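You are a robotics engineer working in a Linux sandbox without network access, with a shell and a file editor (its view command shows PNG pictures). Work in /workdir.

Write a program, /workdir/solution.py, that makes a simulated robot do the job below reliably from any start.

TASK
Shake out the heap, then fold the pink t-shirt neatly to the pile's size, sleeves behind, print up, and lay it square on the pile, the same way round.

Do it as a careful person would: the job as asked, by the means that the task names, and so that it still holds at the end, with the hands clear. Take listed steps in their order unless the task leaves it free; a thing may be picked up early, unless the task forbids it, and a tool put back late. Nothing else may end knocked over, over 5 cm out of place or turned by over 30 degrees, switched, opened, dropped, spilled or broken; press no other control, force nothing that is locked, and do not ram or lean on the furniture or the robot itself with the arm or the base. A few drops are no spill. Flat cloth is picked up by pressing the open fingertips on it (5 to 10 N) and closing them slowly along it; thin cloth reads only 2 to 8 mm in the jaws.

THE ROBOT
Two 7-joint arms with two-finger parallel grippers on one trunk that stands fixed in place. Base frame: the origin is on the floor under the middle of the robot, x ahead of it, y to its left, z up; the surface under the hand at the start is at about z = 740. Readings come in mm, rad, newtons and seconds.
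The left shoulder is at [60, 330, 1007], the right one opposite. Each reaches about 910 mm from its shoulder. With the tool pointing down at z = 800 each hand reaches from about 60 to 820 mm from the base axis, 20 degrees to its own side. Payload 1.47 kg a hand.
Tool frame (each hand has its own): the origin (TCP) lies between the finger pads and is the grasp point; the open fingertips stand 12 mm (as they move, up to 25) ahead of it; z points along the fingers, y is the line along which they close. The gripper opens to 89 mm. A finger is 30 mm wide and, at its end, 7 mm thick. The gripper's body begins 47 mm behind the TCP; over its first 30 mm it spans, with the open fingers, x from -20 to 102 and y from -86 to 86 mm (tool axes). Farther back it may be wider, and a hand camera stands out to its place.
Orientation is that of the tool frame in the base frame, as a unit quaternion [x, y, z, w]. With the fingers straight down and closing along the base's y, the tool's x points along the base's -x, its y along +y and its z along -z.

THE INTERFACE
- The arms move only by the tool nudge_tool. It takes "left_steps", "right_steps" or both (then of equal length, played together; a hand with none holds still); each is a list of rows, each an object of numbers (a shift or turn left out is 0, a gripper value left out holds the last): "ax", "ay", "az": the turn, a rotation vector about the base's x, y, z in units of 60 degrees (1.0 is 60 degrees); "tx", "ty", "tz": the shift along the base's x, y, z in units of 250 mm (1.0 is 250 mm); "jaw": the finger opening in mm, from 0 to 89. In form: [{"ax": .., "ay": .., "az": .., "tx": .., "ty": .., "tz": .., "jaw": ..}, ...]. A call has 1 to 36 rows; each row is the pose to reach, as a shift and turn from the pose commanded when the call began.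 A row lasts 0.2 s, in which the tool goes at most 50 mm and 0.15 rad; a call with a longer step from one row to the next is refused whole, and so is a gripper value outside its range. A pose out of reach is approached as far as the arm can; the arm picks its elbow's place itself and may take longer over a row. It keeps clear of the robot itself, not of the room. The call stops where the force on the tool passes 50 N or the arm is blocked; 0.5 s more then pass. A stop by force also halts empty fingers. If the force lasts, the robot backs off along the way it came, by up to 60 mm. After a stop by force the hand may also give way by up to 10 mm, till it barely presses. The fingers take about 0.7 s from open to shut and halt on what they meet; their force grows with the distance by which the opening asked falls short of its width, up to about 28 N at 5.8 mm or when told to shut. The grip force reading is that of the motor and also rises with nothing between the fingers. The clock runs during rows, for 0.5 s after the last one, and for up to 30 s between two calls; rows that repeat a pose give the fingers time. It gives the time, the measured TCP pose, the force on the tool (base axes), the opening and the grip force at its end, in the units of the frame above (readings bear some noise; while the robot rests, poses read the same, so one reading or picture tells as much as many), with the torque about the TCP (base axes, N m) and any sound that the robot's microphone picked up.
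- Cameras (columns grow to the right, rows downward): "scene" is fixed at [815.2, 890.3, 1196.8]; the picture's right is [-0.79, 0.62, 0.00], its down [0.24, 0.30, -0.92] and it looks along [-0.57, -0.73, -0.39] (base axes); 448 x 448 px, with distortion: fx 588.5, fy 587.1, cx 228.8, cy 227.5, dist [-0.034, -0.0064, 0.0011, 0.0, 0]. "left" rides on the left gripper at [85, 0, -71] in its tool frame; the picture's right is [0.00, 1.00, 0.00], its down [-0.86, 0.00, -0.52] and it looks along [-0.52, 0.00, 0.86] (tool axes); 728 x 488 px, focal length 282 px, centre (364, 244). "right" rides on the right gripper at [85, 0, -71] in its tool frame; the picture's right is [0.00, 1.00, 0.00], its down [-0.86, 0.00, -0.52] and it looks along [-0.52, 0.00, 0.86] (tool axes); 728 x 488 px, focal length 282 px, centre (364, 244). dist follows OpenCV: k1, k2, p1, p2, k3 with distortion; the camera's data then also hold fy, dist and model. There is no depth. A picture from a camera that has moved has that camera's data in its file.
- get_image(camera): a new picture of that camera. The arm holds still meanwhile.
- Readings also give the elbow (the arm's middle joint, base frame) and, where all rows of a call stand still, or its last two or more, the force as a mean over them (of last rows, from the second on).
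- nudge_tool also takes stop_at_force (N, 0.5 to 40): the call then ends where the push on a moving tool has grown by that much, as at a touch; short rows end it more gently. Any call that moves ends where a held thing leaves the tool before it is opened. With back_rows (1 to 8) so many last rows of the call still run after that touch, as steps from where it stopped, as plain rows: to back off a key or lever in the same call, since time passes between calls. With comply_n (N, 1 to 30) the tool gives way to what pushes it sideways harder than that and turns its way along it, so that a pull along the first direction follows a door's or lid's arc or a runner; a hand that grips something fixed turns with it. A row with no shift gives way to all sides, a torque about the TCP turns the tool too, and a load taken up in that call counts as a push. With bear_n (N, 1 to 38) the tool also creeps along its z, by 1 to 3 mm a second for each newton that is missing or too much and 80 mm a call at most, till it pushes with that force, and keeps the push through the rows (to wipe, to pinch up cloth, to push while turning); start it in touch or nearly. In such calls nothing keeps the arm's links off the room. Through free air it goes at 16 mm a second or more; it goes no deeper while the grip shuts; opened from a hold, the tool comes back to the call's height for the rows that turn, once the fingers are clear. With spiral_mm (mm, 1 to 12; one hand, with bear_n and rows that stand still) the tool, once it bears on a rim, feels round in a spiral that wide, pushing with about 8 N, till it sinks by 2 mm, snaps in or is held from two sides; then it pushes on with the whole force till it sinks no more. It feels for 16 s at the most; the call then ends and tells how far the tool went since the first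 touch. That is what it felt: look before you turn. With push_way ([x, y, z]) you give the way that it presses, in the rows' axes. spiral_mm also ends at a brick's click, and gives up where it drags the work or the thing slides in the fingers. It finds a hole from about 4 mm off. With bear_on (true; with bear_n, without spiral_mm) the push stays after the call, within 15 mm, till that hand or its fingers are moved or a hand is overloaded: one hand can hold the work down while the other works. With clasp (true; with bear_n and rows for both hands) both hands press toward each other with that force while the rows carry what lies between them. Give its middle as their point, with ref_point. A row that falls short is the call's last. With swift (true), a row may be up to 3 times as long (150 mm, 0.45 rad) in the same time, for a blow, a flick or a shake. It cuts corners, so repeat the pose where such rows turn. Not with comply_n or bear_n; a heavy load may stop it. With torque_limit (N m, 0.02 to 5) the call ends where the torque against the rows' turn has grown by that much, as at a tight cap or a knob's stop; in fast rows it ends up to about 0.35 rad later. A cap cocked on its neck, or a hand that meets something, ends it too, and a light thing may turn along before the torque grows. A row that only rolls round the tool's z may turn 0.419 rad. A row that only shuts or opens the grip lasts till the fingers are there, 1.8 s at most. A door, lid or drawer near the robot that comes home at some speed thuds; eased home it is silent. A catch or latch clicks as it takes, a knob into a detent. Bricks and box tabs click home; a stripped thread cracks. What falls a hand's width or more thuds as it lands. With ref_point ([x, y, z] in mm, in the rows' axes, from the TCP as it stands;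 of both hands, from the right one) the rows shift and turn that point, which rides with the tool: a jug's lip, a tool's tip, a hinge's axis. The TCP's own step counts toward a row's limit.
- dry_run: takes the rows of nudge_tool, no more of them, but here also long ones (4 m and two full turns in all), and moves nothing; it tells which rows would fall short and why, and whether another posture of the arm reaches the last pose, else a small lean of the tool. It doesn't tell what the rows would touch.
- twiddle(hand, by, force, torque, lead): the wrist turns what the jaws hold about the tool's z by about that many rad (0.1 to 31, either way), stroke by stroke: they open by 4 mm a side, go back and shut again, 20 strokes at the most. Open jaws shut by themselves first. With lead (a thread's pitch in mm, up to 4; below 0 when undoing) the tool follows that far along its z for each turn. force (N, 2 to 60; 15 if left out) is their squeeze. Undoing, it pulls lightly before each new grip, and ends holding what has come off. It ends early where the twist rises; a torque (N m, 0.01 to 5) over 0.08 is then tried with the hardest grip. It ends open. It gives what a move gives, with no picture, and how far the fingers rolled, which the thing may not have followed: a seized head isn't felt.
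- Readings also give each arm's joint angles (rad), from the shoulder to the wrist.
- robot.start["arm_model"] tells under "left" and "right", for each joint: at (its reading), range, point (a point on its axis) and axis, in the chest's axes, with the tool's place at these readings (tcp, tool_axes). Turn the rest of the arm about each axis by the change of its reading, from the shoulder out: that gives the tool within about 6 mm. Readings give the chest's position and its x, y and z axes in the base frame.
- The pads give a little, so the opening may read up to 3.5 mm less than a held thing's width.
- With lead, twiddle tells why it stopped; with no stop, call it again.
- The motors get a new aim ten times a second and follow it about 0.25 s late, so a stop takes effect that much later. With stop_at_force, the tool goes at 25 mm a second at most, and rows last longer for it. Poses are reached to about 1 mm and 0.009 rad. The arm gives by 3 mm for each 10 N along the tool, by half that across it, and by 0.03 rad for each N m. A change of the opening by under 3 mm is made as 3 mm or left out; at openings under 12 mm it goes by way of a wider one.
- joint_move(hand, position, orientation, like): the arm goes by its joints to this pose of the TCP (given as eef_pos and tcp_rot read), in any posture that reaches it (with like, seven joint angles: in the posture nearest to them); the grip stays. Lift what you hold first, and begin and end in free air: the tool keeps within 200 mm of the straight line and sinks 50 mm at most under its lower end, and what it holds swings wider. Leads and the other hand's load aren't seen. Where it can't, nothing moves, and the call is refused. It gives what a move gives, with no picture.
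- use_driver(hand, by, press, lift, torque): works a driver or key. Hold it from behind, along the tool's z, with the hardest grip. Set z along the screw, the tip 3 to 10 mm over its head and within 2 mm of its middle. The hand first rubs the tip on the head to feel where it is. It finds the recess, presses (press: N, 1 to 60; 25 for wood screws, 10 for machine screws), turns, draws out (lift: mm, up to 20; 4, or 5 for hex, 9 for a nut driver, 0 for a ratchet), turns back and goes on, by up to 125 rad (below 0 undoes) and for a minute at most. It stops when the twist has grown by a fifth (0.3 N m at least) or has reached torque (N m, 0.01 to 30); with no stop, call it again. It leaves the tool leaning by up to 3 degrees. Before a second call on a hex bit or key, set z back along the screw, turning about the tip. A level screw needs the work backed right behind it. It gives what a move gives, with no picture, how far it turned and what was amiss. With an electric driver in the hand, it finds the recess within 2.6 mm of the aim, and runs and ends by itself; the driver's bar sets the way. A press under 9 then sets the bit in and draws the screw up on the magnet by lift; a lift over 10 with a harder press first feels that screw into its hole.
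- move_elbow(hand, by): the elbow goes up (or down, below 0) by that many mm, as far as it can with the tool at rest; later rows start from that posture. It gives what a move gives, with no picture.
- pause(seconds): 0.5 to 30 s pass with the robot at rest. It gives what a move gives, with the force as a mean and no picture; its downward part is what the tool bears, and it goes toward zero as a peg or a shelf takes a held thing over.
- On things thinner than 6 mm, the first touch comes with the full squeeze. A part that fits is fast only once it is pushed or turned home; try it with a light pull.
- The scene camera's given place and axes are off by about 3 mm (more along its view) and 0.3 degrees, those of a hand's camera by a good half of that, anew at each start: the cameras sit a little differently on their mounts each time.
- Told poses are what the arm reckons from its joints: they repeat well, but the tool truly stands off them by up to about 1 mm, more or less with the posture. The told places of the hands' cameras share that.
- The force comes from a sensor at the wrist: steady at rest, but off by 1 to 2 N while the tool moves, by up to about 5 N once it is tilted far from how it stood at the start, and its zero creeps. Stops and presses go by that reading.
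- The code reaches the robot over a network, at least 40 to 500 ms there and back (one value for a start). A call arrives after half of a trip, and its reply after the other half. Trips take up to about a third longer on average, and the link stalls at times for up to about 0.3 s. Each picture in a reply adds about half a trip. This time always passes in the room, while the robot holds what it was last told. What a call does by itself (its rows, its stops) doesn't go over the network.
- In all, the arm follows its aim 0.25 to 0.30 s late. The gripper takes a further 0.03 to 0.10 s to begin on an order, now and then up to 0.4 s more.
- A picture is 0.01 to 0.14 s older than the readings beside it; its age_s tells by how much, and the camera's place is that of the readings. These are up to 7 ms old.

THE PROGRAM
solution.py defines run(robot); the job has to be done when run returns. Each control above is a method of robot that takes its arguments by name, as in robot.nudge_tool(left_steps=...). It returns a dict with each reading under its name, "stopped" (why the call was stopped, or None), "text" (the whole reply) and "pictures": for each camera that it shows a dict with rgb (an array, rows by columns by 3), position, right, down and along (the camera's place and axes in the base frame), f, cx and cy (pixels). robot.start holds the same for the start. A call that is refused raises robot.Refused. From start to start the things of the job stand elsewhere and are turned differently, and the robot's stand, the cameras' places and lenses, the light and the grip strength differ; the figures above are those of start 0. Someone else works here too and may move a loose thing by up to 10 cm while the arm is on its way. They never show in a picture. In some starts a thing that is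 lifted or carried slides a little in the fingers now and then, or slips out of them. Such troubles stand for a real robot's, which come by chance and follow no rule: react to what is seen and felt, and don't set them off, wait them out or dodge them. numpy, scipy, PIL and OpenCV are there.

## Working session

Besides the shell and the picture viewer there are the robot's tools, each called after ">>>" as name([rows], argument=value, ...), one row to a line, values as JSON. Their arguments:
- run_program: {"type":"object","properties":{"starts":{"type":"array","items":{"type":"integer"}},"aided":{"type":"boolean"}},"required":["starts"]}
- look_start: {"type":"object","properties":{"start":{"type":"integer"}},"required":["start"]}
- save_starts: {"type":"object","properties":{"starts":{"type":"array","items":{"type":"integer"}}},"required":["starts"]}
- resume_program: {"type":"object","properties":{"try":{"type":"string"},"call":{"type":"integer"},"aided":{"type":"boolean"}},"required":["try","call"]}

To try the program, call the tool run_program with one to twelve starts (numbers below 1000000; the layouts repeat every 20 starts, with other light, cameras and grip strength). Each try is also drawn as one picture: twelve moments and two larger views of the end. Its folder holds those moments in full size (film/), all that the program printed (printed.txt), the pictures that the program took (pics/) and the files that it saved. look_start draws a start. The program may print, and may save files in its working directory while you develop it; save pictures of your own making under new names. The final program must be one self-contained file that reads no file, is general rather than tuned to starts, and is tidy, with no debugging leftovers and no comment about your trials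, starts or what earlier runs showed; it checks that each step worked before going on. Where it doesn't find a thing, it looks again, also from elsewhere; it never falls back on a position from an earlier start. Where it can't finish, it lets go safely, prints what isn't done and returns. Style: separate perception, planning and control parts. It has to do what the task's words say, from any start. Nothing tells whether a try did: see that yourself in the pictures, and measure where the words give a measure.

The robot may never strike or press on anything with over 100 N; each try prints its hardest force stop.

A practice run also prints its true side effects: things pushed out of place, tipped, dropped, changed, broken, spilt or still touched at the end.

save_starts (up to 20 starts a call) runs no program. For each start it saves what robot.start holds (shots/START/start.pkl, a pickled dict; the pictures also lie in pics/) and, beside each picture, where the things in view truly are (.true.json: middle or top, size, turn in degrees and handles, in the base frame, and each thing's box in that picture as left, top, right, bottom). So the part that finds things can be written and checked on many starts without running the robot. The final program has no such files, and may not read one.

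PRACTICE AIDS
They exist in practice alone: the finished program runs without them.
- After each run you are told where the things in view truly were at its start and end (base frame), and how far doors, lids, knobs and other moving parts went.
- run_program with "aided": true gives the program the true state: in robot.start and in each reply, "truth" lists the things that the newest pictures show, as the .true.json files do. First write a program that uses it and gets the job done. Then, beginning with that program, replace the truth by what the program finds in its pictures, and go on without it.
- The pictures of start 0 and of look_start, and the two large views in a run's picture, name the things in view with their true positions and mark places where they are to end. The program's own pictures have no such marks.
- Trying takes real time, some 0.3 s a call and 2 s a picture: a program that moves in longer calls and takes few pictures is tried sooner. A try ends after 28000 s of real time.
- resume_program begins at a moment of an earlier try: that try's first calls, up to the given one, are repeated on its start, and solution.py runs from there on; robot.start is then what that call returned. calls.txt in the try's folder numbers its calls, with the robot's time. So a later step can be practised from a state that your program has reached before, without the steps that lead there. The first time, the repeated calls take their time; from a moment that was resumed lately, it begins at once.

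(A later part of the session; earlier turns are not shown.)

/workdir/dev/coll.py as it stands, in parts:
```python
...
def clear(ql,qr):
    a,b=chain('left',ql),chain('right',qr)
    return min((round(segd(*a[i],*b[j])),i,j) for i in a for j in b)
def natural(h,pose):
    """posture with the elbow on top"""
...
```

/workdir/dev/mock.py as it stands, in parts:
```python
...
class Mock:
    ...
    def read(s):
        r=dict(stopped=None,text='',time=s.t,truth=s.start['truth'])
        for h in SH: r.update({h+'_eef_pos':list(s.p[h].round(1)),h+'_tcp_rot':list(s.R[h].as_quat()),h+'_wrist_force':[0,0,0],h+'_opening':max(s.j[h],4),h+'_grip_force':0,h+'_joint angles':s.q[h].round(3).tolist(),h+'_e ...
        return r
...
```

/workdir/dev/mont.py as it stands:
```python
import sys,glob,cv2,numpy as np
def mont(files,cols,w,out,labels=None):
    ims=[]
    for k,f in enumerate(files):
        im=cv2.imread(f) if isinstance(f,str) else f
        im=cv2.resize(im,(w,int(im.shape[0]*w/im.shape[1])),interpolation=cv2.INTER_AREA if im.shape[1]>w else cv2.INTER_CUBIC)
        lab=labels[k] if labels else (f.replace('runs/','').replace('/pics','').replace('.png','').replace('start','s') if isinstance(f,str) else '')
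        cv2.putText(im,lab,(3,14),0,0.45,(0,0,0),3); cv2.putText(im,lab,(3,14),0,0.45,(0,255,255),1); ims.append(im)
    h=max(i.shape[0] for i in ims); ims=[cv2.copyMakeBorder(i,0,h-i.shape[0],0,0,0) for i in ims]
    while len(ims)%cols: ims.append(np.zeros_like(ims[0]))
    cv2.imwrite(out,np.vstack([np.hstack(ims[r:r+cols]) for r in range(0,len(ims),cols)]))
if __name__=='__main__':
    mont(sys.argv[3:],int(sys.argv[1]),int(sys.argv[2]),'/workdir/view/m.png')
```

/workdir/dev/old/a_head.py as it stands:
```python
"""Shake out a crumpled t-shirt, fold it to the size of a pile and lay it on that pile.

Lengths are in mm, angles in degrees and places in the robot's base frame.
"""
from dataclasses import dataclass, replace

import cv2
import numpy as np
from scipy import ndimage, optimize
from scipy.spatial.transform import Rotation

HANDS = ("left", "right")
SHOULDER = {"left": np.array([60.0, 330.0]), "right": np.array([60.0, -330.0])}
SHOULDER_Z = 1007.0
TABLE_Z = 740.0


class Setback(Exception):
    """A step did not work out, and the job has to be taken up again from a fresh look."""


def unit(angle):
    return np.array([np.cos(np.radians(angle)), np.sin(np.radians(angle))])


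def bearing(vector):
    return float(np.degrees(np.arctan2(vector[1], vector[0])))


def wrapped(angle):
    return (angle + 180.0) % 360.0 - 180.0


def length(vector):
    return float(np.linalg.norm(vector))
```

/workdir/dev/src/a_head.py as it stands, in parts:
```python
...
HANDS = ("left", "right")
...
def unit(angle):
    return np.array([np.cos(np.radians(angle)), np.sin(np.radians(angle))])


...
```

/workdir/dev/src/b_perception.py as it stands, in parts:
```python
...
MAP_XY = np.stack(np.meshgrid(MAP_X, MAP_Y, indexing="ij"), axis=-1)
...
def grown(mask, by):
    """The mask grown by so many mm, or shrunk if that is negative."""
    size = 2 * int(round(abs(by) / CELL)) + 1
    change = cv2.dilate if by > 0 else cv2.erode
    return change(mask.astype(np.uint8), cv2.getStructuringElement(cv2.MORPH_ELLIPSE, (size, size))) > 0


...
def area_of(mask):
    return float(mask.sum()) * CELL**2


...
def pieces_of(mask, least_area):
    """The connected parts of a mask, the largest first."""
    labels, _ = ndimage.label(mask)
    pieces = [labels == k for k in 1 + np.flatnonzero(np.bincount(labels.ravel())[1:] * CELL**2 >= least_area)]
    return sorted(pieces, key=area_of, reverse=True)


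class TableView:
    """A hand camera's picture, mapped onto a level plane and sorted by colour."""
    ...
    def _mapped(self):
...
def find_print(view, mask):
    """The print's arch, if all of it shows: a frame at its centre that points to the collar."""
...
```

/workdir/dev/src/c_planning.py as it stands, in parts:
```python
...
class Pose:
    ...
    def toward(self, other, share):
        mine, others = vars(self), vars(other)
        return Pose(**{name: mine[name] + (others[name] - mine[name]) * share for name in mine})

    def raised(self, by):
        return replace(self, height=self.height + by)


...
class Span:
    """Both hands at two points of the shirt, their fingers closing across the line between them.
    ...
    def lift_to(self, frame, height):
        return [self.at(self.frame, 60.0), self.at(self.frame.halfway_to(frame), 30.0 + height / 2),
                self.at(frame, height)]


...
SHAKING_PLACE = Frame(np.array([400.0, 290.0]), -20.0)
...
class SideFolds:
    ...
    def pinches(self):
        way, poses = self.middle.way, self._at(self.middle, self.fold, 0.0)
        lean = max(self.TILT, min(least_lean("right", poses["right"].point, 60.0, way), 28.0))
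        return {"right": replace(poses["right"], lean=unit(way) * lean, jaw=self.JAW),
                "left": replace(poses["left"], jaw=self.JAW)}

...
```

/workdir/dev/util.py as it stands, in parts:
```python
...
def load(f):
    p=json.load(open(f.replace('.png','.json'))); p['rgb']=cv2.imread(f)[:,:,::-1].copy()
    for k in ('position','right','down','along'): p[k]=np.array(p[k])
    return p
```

```bash
cd /workdir; for s in 18 6 0; do echo "== $s"; grep -E "shake_out|afresh|^STEP" runs/019_start$s/log.txt | grep -B7 "afresh" | sed -E 's/ q\[[^]]*\]//g; s/ r=[0-9]+//; s/(spread|turn)\/shake_out\///' | cut -c1-260; done
```

```text
== 18
#16 t=43.4 pinch | R1 [427,293,771] F[-0.9,-0.9,1.9] j40.0
#17 t=45.1 pinch | L1 [452,595,768] F[-0.7,0.1,2.4] j39.5
#18 t=52.3 pinch | L4 [453,595,768] F[0.9,0.0,4.3] j6.0 | R4 [426,293,771] F[-1.3,-0.8,3.8] j7.5
#19 t=55.5 carry | L12 [499,570,1252] F[0.0,-0.2,-0.7] j5.7 | R12 [392,276,1247] F[-2.2,-2.5,-0.7] j6.8
#20 t=61.7 pull_taut | L5 [544,703,1251] F[-0.2,0.2,-0.5] j5.7 STOP stopped in row 4 (right hand): the held thing left the tool; the commanded pose is now the measured one
#21 t=64.4 pull_taut | L2 [562,752,1250] F[0.1,0.2,-0.4] j5.2
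#22 t=66.0 carry | L1 [557,740,1250] F[-0.3,0.4,-0.1] j5.2 | R1 [392,277,1247] F[-2.0,-2.3,0.3] j0.0
Starting afresh: the cloth has left the fingers
--
#42 t=122.7 pinch | L1 [549,668,766] F[-0.2,0.5,1.8] j39.5
#43 t=129.7 pinch | L4 [549,668,767] F[-0.1,0.0,3.3] j2.9 | R4 [405,301,767] F[-0.1,-0.1,2.6] j7.5
#44 t=133.6 carry | L12 [527,653,1252] F[-0.2,0.3,0.0] j2.9 | R12 [394,276,1248] F[-1.7,-2.6,-0.2] j7.3
#45 t=137.0 pull_taut | L3 [545,707,1251] F[-1.1,-1.8,0.2] j2.9
#46 t=139.4 pull_taut | L2 [561,750,1251] F[-0.3,0.6,0.1] j2.9 STOP stopped in row 2 (right hand): the held thing left the tool; the commanded pose is now the measured one
#47 t=140.2 pull_taut | L1 [562,752,1251] F[-0.3,0.4,-0.2] j2.9
#48 t=142.0 carry | L1 [557,740,1251] F[-0.3,0.4,-0.3] j2.9 | R1 [393,276,1249] F[-1.8,-2.5,-0.2] j0.0
Starting afresh: the cloth has left the fingers
--
#92 t=261.6 pinch | L1 [418,698,766] F[-0.4,0.5,1.2] j40.3
#93 t=273.1 pinch | L4 [419,698,767] F[0.1,-0.3,3.2] j4.4 | R4 [415,300,771] F[-0.5,-0.1,4.1] j3.9
#94 t=277.0 carry | L12 [529,660,1251] F[-0.3,0.2,0.0] j3.9 | R12 [394,277,1247] F[-1.3,-2.5,0.0] j3.6
#95 t=281.2 pull_taut | L3 [555,734,1248] F[-1.2,-2.0,-0.1] j3.9
#96 t=282.6 pull_taut | L1 [562,753,1251] F[-0.3,0.6,0.3] j0.0 STOP stopped in row 1 (left hand): the held thing left the tool; the commanded pose is now the measured one
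#97 t=284.2 pull_taut | L1 [561,751,1252] F[-0.2,0.6,0.2] j0.0
#98 t=285.8 carry | L1 [557,740,1252] F[-0.1,0.5,0.2] j0.0 | R1 [394,278,1248] F[-1.4,-2.8,-0.5] j3.6
Starting afresh: the cloth has left the fingers
--
#118 t=335.4 pinch | L1 [419,656,768] F[-0.5,0.2,1.4] j39.5
#119 t=342.4 pinch | L4 [418,656,768] F[-1.0,-0.2,3.7] j6.5 | R4 [407,323,768] F[0.5,-1.7,3.4] j7.3
#120 t=346.2 carry | L12 [508,596,1252] F[-0.6,0.0,0.1] j6.0 | R12 [393,278,1249] F[-1.5,-2.1,-0.1] j6.8
#121 t=349.4 pull_taut | L4 [525,647,1251] F[-1.1,-1.5,0.1] j6.0
#122 t=352.1 pull_taut | L3 [539,686,1251] F[-1.6,-2.9,0.1] j6.0
#123 t=353.1 carry | L1 [534,676,1252] F[-1.4,-0.9,0.1] j6.0 | R1 [394,279,1248] F[-0.9,-0.6,-0.1] j3.6
#124 t=355.7 shake/carry | L8 [535,674,1254] F[-1.1,-1.5,0.3] j6.0 | R8 [393,279,1249] F[-1.4,-1.2,-0.2] j3.6
Starting afresh: a move was stopped: stopped in row 1 (right hand): the force on the tool passed its limit at 50 N (the readings are from after the stop); the commanded pose is now the measured one
== 6
#16 t=43.3 pinch | R1 [374,286,768] F[-0.2,0.3,2.5] j40.0
#17 t=44.9 pinch | L1 [543,575,767] F[0.0,0.1,1.1] j40.0
#18 t=56.5 pinch | L4 [543,574,767] F[0.5,-0.9,3.4] j3.0 | R4 [374,286,769] F[0.4,-0.3,3.7] j6.7
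#19 t=60.3 carry | L12 [510,602,1252] F[0.0,-0.2,-0.1] j2.2 | R12 [392,277,1247] F[-0.4,-0.3,-0.1] j6.3
#20 t=63.9 pull_taut | L4 [531,665,1252] F[0.4,0.0,-0.9] j2.2
#21 t=68.3 pull_taut | L3 [562,751,1251] F[0.2,0.0,-0.3] j2.2
#22 t=69.3 carry | L1 [557,739,1251] F[0.1,-0.5,-0.3] j2.2 | R1 [392,278,1247] F[-0.2,0.3,-0.1] j0.0
Starting afresh: the cloth has left the fingers
--
#41 t=121.2 pinch | R1 [383,295,768] F[-0.6,0.0,1.6] j40.3
#42 t=122.8 pinch | L1 [466,587,768] F[-0.2,-0.2,2.8] j39.6
#43 t=130.1 pinch | L4 [466,587,769] F[0.9,0.0,3.7] j5.9 | R4 [383,295,769] F[-0.9,-0.4,3.0] j7.8
#44 t=133.1 carry | L12 [500,574,1253] F[0.4,-0.3,-0.4] j3.7 | R12 [393,276,1247] F[-0.3,0.4,-0.7] j7.0
#45 t=136.0 pull_taut | L5 [519,631,1253] F[0.5,-0.3,0.0] j3.7 STOP stopped in row 2 (right hand): the held thing left the tool; the commanded pose is now the measured one
#46 t=141.8 pull_taut | L3 [561,751,1251] F[0.4,-0.4,-0.1] j3.7
#47 t=143.4 carry | L1 [557,740,1251] F[0.2,0.0,-0.2] j3.7 | R1 [392,276,1248] F[-0.4,0.1,0.3] j0.0
Starting afresh: the cloth has left the fingers
== 0
#42 t=117.7 pinch | R1 [573,248,770] F[-0.2,0.6,2.3] j39.5
#43 t=119.4 pinch | L1 [332,319,767] F[-0.3,-0.5,1.6] j39.5
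#44 t=126.3 pinch | L4 [333,318,767] F[0.1,0.4,4.0] j5.3 | R4 [573,249,771] F[-0.2,1.0,3.6] j4.6
#45 t=131.7 carry | L19 [486,534,1252] F[-0.4,-0.9,-0.1] j4.9 | R19 [393,277,1248] F[-0.4,0.4,1.5] j4.2
#46 t=134.0 pull_taut | L5 [496,564,1252] F[0.1,-0.1,-0.1] j4.9
#47 t=142.6 pull_taut | L5 [561,751,1252] F[0.0,-0.1,0.2] j4.6
#48 t=143.4 carry | L1 [558,739,1251] F[0.0,-0.2,0.2] j4.6 | R1 [393,277,1248] F[-1.1,-0.1,1.6] j0.0
Starting afresh: the cloth has left the fingers
```

```bash
cd /workdir; python3 - <<'E'
import re,glob,numpy as np
for d in sorted(glob.glob('runs/019_start*')):
    kind=None;out=[]
    for l in open(d+'/log.txt'):
        if l.startswith('STEP'): kind=l.split()[1]; 
        m=re.findall(r'\| ([LR])\d+ \[([-\d,]+)\] F\[([-\d.,]+)\] j([\d.]+)',l)
        for h,p,f,j in m:
            globals()[h]=(np.array(eval(p)),np.array(eval(f)),float(j))
        if 'shake_out/carry' in l and 'pull' not in l and kind and not kind.endswith('_'):
            out.append(f"\n   {kind[:4]} w0={np.linalg.norm((L[0]-R[0])[:2]):.0f} j{L[2]}/{R[2]}"); kind+='_'
        if 'pull_taut' in l:
            out.append(f"[{np.linalg.norm((L[0]-R[0])[:2]):.0f} F{-L[1][:2]@[.34,.94]:.1f} j{L[2]}{' LOST' if 'left the' in l else ''}]")
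    print(d[-7:],' '.join(out))
E
```

```text
_start0 
   stre w0=387 j3.4/4.6 [439 F2.8 j3.4] 
   turn w0=265 j3.0/2.7 [294 F2.2 j3.0] 
   hem w0=273 j4.9/4.2 [305 F0.1 j4.9] [503 F0.1 j4.6] 
   stre w0=439 j2.7/6.1 [502 F2.2 j2.7] 
   cuff w0=441 j3.0/4.9 [468 F1.7 j3.0] 
   turn w0=259 j2.3/1.5 [308 F2.5 j2.3] 
   hem w0=270 j4.9/2.3 [297 F3.0 j4.9]
start13 
   stre w0=346 j4.8/4.5 [417 F2.3 j4.8] 
   turn w0=272 j3.2/3.2 [307 F2.8 j3.2] 
   hem w0=279 j3.5/3.2 [301 F3.0 j3.5]
start16 
   stre w0=242 j3.6/3.6 [331 F2.8 j3.6] 
   stre w0=433 j3.2/3.6 [483 F1.9 j3.2] 
   cuff w0=440 j3.6/2.9 [476 F2.9 j3.6] 
   turn w0=273 j2.9/4.0 [307 F3.0 j2.9] 
   hem w0=281 j2.1/2.5 [304 F2.9 j2.1] 
   turn w0=275 j2.9/3.2 [294 F2.1 j2.9] 
   hem w0=258 j3.6/2.1 [288 F2.4 j3.6]
start18 
   stre w0=313 j5.7/6.8 [453 F-0.1 j5.7 LOST] [505 F-0.2 j5.2] 
   stre w0=400 j2.9/7.3 [457 F2.1 j2.9] [503 F-0.5 j2.9 LOST] [505 F-0.3 j2.9] 
   stre w0=393 j3.1/6.8 [465 F2.4 j3.1] [486 F3.7 j3.1] 
   stre w0=406 j3.9/3.6 [485 F2.3 j3.9] [505 F-0.5 j0.0 LOST] [503 F-0.5 j0.0] 
   stre w0=338 j6.0/6.8 [392 F1.8 j6.0] [433 F3.3 j6.0]
start19 
   stre w0=378 j5.9/3.3 [434 F2.3 j5.5] 
   turn w0=268 j4.4/3.3 [298 F2.2 j4.4] 
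   hem w0=280 j3.5/5.3 [300 F2.2 j3.5]
_start2 
   stre w0=359 j2.9/6.5 [426 F2.2 j2.9] 
   turn w0=272 j2.9/3.6 [302 F2.4 j2.9] 
   hem w0=279 j3.6/3.1 [301 F3.4 j3.6]
_start3 
   stre w0=237 j3.0/4.9 [320 F2.5 j3.0] 
   stre w0=370 j3.4/6.1 [462 F2.2 j3.4] 
   cuff w0=442 j3.0/4.2 [478 F1.7 j3.0] 
   turn w0=270 j3.4/3.4 [304 F1.9 j3.4] 
   hem w0=283 j3.4/2.7 [303 F3.6 j3.4] 
   turn w0=280 j5.7/2.7 [307 F2.9 j5.7] 
   hem w0=284 j2.7/4.2 [309 F3.3 j2.7]
_start4 
   stre w0=311 j4.4/6.9 [387 F0.8 j4.4] [408 F2.8 j4.4] 
   turn w0=267 j3.2/3.2 [304 F2.8 j3.2] 
   hem w0=275 j5.5/3.2 [295 F1.8 j3.7]
_start6 
   stre w0=346 j2.2/6.3 [412 F-0.1 j2.2] [504 F-0.1 j2.2] 
   stre w0=317 j3.7/7.0 [377 F0.1 j3.7 LOST] [504 F0.2 j3.7] 
   stre w0=399 j4.1/3.7 [442 F2.2 j4.1] 
   stre w0=423 j3.0/3.3 [498 F1.8 j3.0] 
   cuff w0=437 j4.4/2.2 [493 F2.0 j4.4]
_start7 
   stre w0=380 j3.0/3.7 [443 F2.2 j3.0] 
   cuff w0=414 j4.1/4.1 [444 F2.2 j4.1] 
   turn w0=257 j5.2/3.0 [294 F2.1 j5.2] 
   hem w0=281 j3.3/4.8 [301 F2.3 j3.3]
_start8 
   stre w0=383 j2.8/2.4 [460 F2.2 j2.8] 
   stre w0=312 j3.2/5.6 [358 F1.3 j3.2] 
   stre w0=420 j4.4/4.4 [463 F2.2 j4.4] 
   turn w0=275 j3.2/2.8 [308 F2.4 j3.2] 
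   hem w0=279 j4.0/3.2 [290 F3.2 j4.0]
_start9 
   stre w0=384 j3.5/5.7 [448 F2.0 j3.5] 
   turn w0=262 j3.5/5.1 [297 F1.8 j3.5] 
   hem w0=272 j4.1/3.2 [289 F2.1 j4.1] 
   stre w0=403 j4.9/4.1 [498 F1.5 j4.9] 
   cuff w0=433 j3.5/2.7 [475 F1.9 j3.5]
```

```bash
cd /workdir; grep -E "^#12[4-7] " runs/019_start18/log.txt | cut -c1-420; grep -E "hardest|force" runs/019_start18/printed.txt | head; for s in 2 4; do tail -14 runs/019_start$s/log.txt | cut -c1-150; ls runs/019_start$s/pics | tail -14 | tr '\n' ' '; done; cat dev/util.py | head -40; cat dev/res.py
```

```text
#124 t=355.7 r=17 spread/shake_out/shake/carry | L8 [535,674,1254] F[-1.1,-1.5,0.3] j6.0 q[1.9,-0.3,-2.3,1.0,-0.3,1.5,0.7] | R8 [393,279,1249] F[-1.4,-1.2,-0.2] j3.6 q[0.7,0.4,0.6,1.0,-0.3,1.1,-0.0]
#125 t=361.0 r=36 spread/carry | L23 [474,691,780] F[-0.9,-0.9,0.5] j6.0 q[1.8,-0.7,-2.4,1.9,-0.6,0.8,0.9] | R23 [335,303,781] F[1.4,1.1,0.4] j3.1 q[0.9,1.0,0.4,1.0,-0.4,1.1,0.1]
#126 t=361.9 r=6 let_go/set_jaws | L1 [474,691,780] F[-0.5,0.1,-0.2] j40.0 q[1.8,-0.7,-2.4,1.9,-0.6,0.8,0.9] | R1 [341,311,781] F[-0.5,-0.8,0.1] j40.0 q[0.9,1.0,0.4,1.1,-0.4,1.0,0.1] STOP stopped in row 1 (right hand): the force on the tool passed its limit at 50 N (the readings are from after the stop); the commanded pose is now the me TEXT ['stops so far: 1, the hardest at 50 N']
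#127 t=366.1 r=16 look | L14 [500,479,1240] F[-0.5,0.3,0.1] j88.9 q[1.5,0.3,-2.2,1.4,0.4,1.6,-0.6] | R14 [414,50,1112] F[0.0,-0.4,-0.2] j88.9 q[0.7,0.0,0.2,1.7,-0.2,1.3,0.9] TEXT ['stops so far: 1, the hardest at 50 N']
#73 t=224.0 r=19 _insp/inspect | L21 [497,323,1179] F[0.0,0.0,0.1] j81.6 q[0.7,-0.3,-0.5,1.7,-0.2,1.5,0.1] | R21 [362,22,1075] F[-0.8,0.5,0.3] j80.1 q
#74 t=225.6 r=3 _insp/inspect | L4 [499,400,1240] F[0.1,-0.5,0.0] j86.8 q[0.6,-0.3,-0.6,1.5,-0.1,1.6,-0.0] | R4 [367,32,1113] F[-0.3,0.3,0.4] j88.9 q[
#75 t=225.6 r=2 _insp/inspect PIC13 left {'own_corners': [[509.0, 41.0, 782.0], [465.0, -27.0, 795.0], [443.0, 63.0, 795.0], [439.0, 15.0, 782.0]], 'n
#76 t=225.6 r=1 _insp/inspect PIC14 right 
#77 t=227.6 r=2 _insp/inspect | L2 [499,440,1240] F[0.3,0.1,0.1] j86.8 q[0.6,-0.2,-0.7,1.5,-0.1,1.6,-0.1] | R2 [407,31,1113] F[-0.6,-0.1,0.5] j88.9 q[
#78 t=227.6 r=1 _insp/inspect PIC15 left {'own_corners': [[509.0, 41.0, 782.0], [465.0, -27.0, 795.0], [443.0, 63.0, 795.0], [439.0, 15.0, 782.0]], 'n
#79 t=227.6 r=1 _insp/inspect PIC16 right 
PILE [430.4, 32.1] -6.3 [195.0, 175.0] 34.2
RESULT ['it does not lie square with its print up']
#80 t=229.7 r=2 _insp | R2 [407,93,1113] F[-0.8,0.0,0.5] j88.9 q[0.2,0.2,0.8,1.5,-0.3,1.4,1.1]
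#81 t=229.7 r=1 _insp PIC17 right 
#82 t=231.4 r=2 _insp | R3 [407,-28,1112] F[-0.4,0.3,0.3] j88.9 q[0.1,-0.3,0.6,1.9,-0.0,1.3,0.7]
#83 t=231.4 r=1 _insp PIC18 right 
OVER
084_right.json 084_right.png 099_left.json 099_left.png 100_right.json 100_right.png 102_left.json 102_left.png 103_right.json 103_right.png 105_right.json 105_right.png 107_right.json 107_right.png #74 t=211.8 r=14 _insp/inspect | L21 [506,301,1157] F[0.1,-0.1,0.5] j76.8 q[0.9,-0.3,-0.7,1.7,-0.2,1.5,0.3] | R21 [385,13,1060] F[0.2,-0.1,-0.2] j76.8
#75 t=213.6 r=4 _insp/inspect | L6 [499,400,1239] F[0.4,-0.4,-0.2] j88.8 q[0.9,-0.3,-0.8,1.5,-0.3,1.6,0.1] | R6 [386,34,1113] F[0.6,0.1,0.1] j88.8 q[0
#76 t=213.6 r=2 _insp/inspect PIC13 left {'own_corners': [[505.0, 66.0, 782.0], [534.0, 12.0, 782.0], [450.0, 67.0, 790.0], [470.0, 18.0, 782.0]], 'ne
#77 t=213.6 r=2 _insp/inspect PIC14 right 
#78 t=215.7 r=2 _insp/inspect | L2 [499,439,1239] F[0.4,-0.3,0.2] j88.8 q[0.9,-0.3,-0.9,1.5,-0.3,1.6,-0.0] | R2 [425,34,1114] F[0.3,-0.1,-0.1] j88.8 q
#79 t=215.7 r=1 _insp/inspect PIC15 left {'own_corners': [[505.0, 66.0, 782.0], [534.0, 12.0, 782.0], [450.0, 67.0, 790.0], [470.0, 18.0, 782.0]], 'ne
#80 t=215.7 r=1 _insp/inspect PIC16 right 
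PILE [449.4, 33.6] 13.9 [189.0, 171.0] 41.8
RESULT ['it does not lie square with its print up']
#81 t=217.9 r=2 _insp | R2 [426,94,1113] F[0.5,-0.2,0.0] j88.8 q[0.2,0.2,0.8,1.5,-0.4,1.4,1.1]
#82 t=217.9 r=1 _insp PIC17 right 
#83 t=220.0 r=2 _insp | R3 [427,-26,1113] F[0.0,-0.2,0.2] j88.8 q[-0.0,-0.2,0.7,1.9,-0.0,1.2,0.7]
#84 t=220.0 r=1 _insp PIC18 right 
OVER
087_right.json 087_right.png 102_left.json 102_left.png 103_right.json 103_right.png 105_left.json 105_left.png 106_right.json 106_right.png 108_right.json 108_right.png 110_right.json 110_right.png import numpy as np, cv2, pickle, json
def project(p,P):
    d=np.asarray(P,float)-np.asarray(p['position'])
    z=d@np.asarray(p['along']); x=d@np.asarray(p['right'])/z; y=d@np.asarray(p['down'])/z
    if p.get('dist') is not None:
        k1,k2,p1,p2,k3=p['dist']; r2=x*x+y*y; s=1+k1*r2+k2*r2*r2+k3*r2**3
        x,y=x*s+2*p1*x*y+p2*(r2+2*x*x), y*s+p1*(r2+2*y*y)+2*p2*x*y
    return p['cx']+p['f']*x, p['cy']+p.get('fy',p['f'])*y, z
def topdown(p,z=740,x0=100,x1=1000,y0=-250,y1=1150,res=1.0):
    xs=np.arange(x1,x0,-res); ys=np.arange(y1,y0,-res)
    X,Y=np.meshgrid(xs,ys,indexing='ij')
    u,v,d=project(p,np.stack([X,Y,np.full_like(X,z)],-1))
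    u[d<=0]=-1
    return cv2.remap(np.ascontiguousarray(p['rgb']),u.astype('f4'),v.astype('f4'),cv2.INTER_LINEAR)
def grid(im,x0=100,x1=1000,y0=-250,y1=1150,res=1.0,step=100):
    im=im.copy()
    for x in range(int(np.ceil(x0/step))*step,x1+1,step):
        r=int((x1-x)/res); cv2.line(im,(0,r),(im.shape[1],r),(255,255,255),1); cv2.putText(im,str(x),(2,r-2),0,0.45,(255,255,0),1)
    for y in range(int(np.ceil(y0/step))*step,y1+1,step):
        c=int((y1-y)/res); cv2.line(im,(c,0),(c,im.shape[0]),(255,255,255),1); cv2.putText(im,str(y),(c+2,12),0,0.45,(255,255,0),1)
    return im
def load(f):
    p=json.load(open(f.replace('.png','.json'))); p['rgb']=cv2.imread(f)[:,:,::-1].copy()
    for k in ('position','right','down','along'): p[k]=np.array(p[k])
    return p
"""Stereo view of the final stacks: res.py COLS W rundir..."""
import sys,glob,json,re; sys.path.insert(0,'/workdir/dev')
import cv2,numpy as np
from stereo import show
from mont import mont
ims=[];names=[]
for d in sys.argv[3:]:
    log=open(d+'/log.txt').read()
    if 'RESULT' not in log: continue
    s=int(d.split('start')[-1])%20
    T=json.load(open(f'/workdir/shots/{s}/pics/000_right.true.json'))['things']
    P=sorted([t for t in T if 'folded' in t['name']],key=lambda t:-t['centre'][2])[0]
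    R=sorted(glob.glob(d+'/pics/*right.png'))[-3:]
    ims.append(show(R,*P['centre'][:2],P['yaw']+90,int(sys.argv[2]))); names.append(d.replace('runs/',''))
    print(d,re.findall('RESULT.*',log)[-1])
mont(ims,int(sys.argv[1]),2*int(sys.argv[2]),'/workdir/view/m.png',names)
```

```bash
cd /workdir; cat > /tmp/t2.py <<'E'
import sys,glob; sys.path.insert(0,'/workdir/dev')
from util import load
from mont import mont
exec(''.join(open('/workdir/dev/src/'+f).read() for f in ('a_head.py','b_perception.py')))
def stats(view,mask):
    points = MAP_XY[grown(grown(view.warm_print & mask, 2), -2)]
    if len(points)<20: return None
    middle = points.mean(axis=0); offsets = points - middle
    terms = np.column_stack([2 * offsets, np.ones(len(points))])
    circle = np.linalg.lstsq(terms, (offsets**2).sum(axis=1), rcond=None)[0]
    centre, radius = middle + circle[:2], np.sqrt(circle[2] + circle[:2] @ circle[:2])
    spreads, axes = np.linalg.eigh(np.cov(offsets.T))
    return len(points)*4, round(radius,1), round(np.std(np.linalg.norm(points - centre, axis=1))/radius,2), round(np.sqrt(spreads[1]) / radius,2)
ims=[]
for s in (2,4,7,13):
    L=sorted(glob.glob(f'runs/019_start{s}/pics/*left.png'))[-1]; R=sorted(glob.glob(f'runs/019_start{s}/pics/*right.png'))[-3]
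    v=TableView(load(R),40.); va=TableView(load(L))
    for p in pieces_of(v.cloth,18000): print(s,'above',area_of(p),stats(v,p), find_print(v,p))
    print('aside',stats(va,va.cloth))
    for x in (v,va):
        rgb=x._mapped()[0].astype(np.uint8); rgb[x.warm_print]=(0,0,255); ims.append(np.ascontiguousarray(rgb[40:240,10:230][::-1,::-1,::-1]))
mont(ims,4,330,'/workdir/view/m.png')
E
python3 /tmp/t2.py; cat dev/mont.py
```

```text
2 above 36188.0 (2392, np.float64(38.6), np.float64(0.14), np.float64(0.77)) Frame(origin=array([381.85407464,  34.86326188]), way=-8.809611066210968)
aside (2060, np.float64(32.1), np.float64(0.18), np.float64(0.78))
4 above 36984.0 (1364, np.float64(40.6), np.float64(0.09), np.float64(0.73)) Frame(origin=array([398.63426209,  16.56273974]), way=10.335470111264689)
aside (2356, np.float64(45.7), np.float64(0.11), np.float64(0.74))
7 above 36312.0 (2204, np.float64(41.3), np.float64(0.11), np.float64(0.74)) Frame(origin=array([408.47329362,  38.16433735]), way=-3.1013922957614817)
aside (2432, np.float64(44.7), np.float64(0.12), np.float64(0.73))
13 above 36376.0 (2904, np.float64(43.5), np.float64(0.13), np.float64(0.75)) Frame(origin=array([482.92899419,  92.14265978]), way=-20.526790015213418)
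aside (3008, np.float64(45.3), np.float64(0.13), np.float64(0.74))
import sys,glob,cv2,numpy as np
def mont(files,cols,w,out,labels=None):
    ims=[]
    for k,f in enumerate(files):
        im=cv2.imread(f) if isinstance(f,str) else f
        im=cv2.resize(im,(w,int(im.shape[0]*w/im.shape[1])),interpolation=cv2.INTER_AREA if im.shape[1]>w else cv2.INTER_CUBIC)
        lab=labels[k] if labels else (f.replace('runs/','').replace('/pics','').replace('.png','').replace('start','s') if isinstance(f,str) else '')
        cv2.putText(im,lab,(3,14),0,0.45,(0,0,0),3); cv2.putText(im,lab,(3,14),0,0.45,(0,255,255),1); ims.append(im)
    h=max(i.shape[0] for i in ims); ims=[cv2.copyMakeBorder(i,0,h-i.shape[0],0,0,0) for i in ims]
    while len(ims)%cols: ims.append(np.zeros_like(ims[0]))
    cv2.imwrite(out,np.vstack([np.hstack(ims[r:r+cols]) for r in range(0,len(ims),cols)]))
if __name__=='__main__':
    mont(sys.argv[3:],int(sys.argv[1]),int(sys.argv[2]),'/workdir/view/m.png')
```

View /workdir/view/m.png

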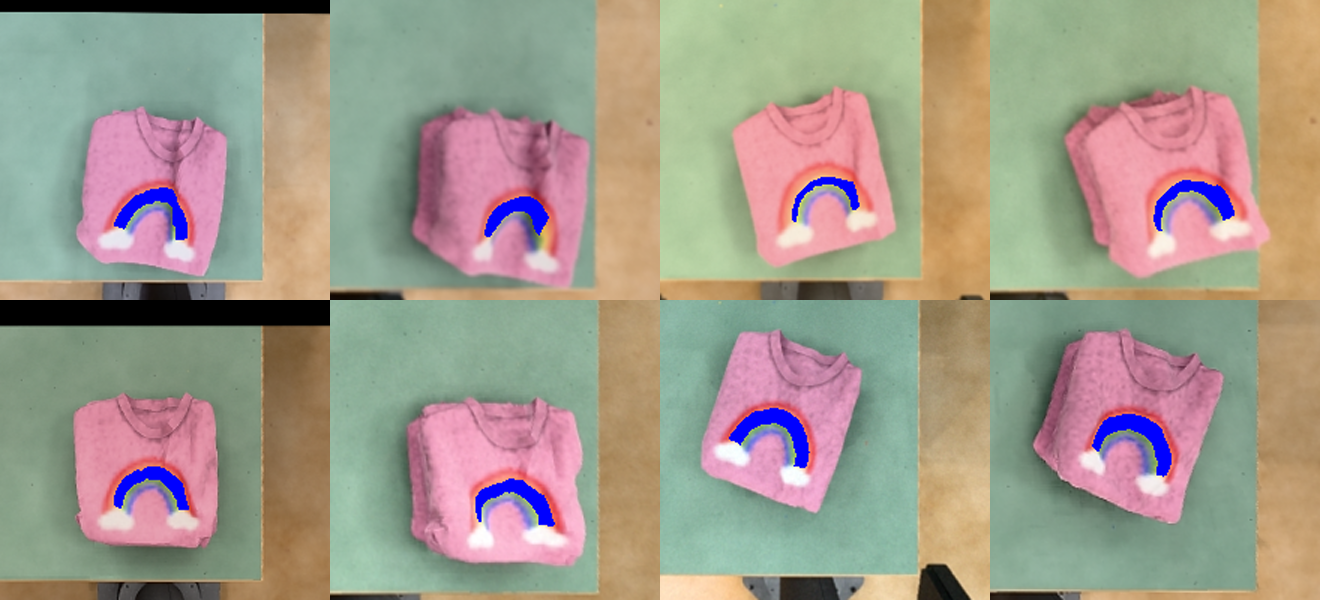

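```bash
cd /workdir/dev; cat > /tmp/t3.py <<'E'
import sys,runpy; sys.path.insert(0,'/workdir/dev')
from coll import *
exec(''.join(open('/workdir/dev/src/'+f).read() for f in ('a_head.py','b_perception.py','c_planning.py')))
def ev(st):
    out=[]
    for s in st:
        a,b=natural('left',s['left']),natural('right',s['right'])
        out.append(clear(a[0],b[0])[0])
    return out
ways=(-20,-5,10,25,40,60,140,160,180,195)
print('ways',ways)
for w in (265,420):
  for rp in ((320,250),(320,330),(320,420),(420,250),(420,350),(420,430),(580,250),(580,330),(700,220)):
    row=[]
    for way in ways:
        r=np.array(rp,float); l=r+unit(way)*w
        if l[0]<300 or l[0]>850: row.append('      -    '); continue
        sp=Span(r,l,-20.)
        st=[{h:p.raised(83) for h,p in sp.pinches.items()},sp.pinches]+sp.lift_to(SHAKING_PLACE,490.)
        st.insert(3,{h:st[2][h].toward(st[3][h],.5) for h in HANDS})
        e=ev(st); row.append(f"{min(e[:2]):5d}/{min(e[2:]):<5d}")
    print(w,rp,''.join(row))
E
python3 /tmp/t3.py
```

```text
ways (-20, -5, 10, 25, 40, 60, 140, 160, 180, 195)
265 (320, 250)   117/125    142/149    168/173    191/189    209/201    228/218        -          -          -          -    
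265 (320, 330)   115/127    147/147    162/169    181/187    199/200    221/216        -          -          -          -    
265 (320, 420)   149/146    153/159    154/172    156/186    166/198    197/212        -          -          -          -    
265 (420, 250)    84/92     113/120    145/151    176/181    203/207    231/231        -          -          -          -    
265 (420, 350)   150/146    164/163    181/179    200/195    220/211    249/230        -          -          -          -    
265 (420, 430)   170/144    217/160    218/177    224/192    235/208    271/227        -          -          -          -    
265 (580, 250)    84/85     101/106    122/139    153/178    200/218    274/235    250/235    136/145     86/48      95/98   
265 (580, 330)   139/132    146/142    158/168    179/202    212/222    287/235    302/235    228/235    110/104    133/86   
265 (700, 220)       -          -          -          -          -      265/235    205/235    180/231    135/173     85/115  
420 (320, 250)    80/91     117/127    161/171    204/192    231/214    255/243        -          -          -          -    
420 (320, 330)    81/104     93/118    121/144    153/170    183/195    215/220        -          -          -          -    
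420 (320, 420)   124/120    103/140    109/152    120/165    140/181    184/202        -          -          -          -    
420 (420, 250)    46/52      82/91     122/134    166/179    214/225    288/256        -          -          -          -    
420 (420, 350)    91/99     109/120    130/145    159/177    194/217    258/241        -          -          -          -    
420 (420, 430)   107/132    161/144    171/165    182/189    204/209    251/232        -          -          -          -    
420 (580, 250)       -          -          -          -          -      286/269        -          -          -          -    
420 (580, 330)       -          -          -          -          -      284/269        -          -          -          -    
420 (700, 220)       -          -          -          -          -          -      346/269    209/248        -          -    
```

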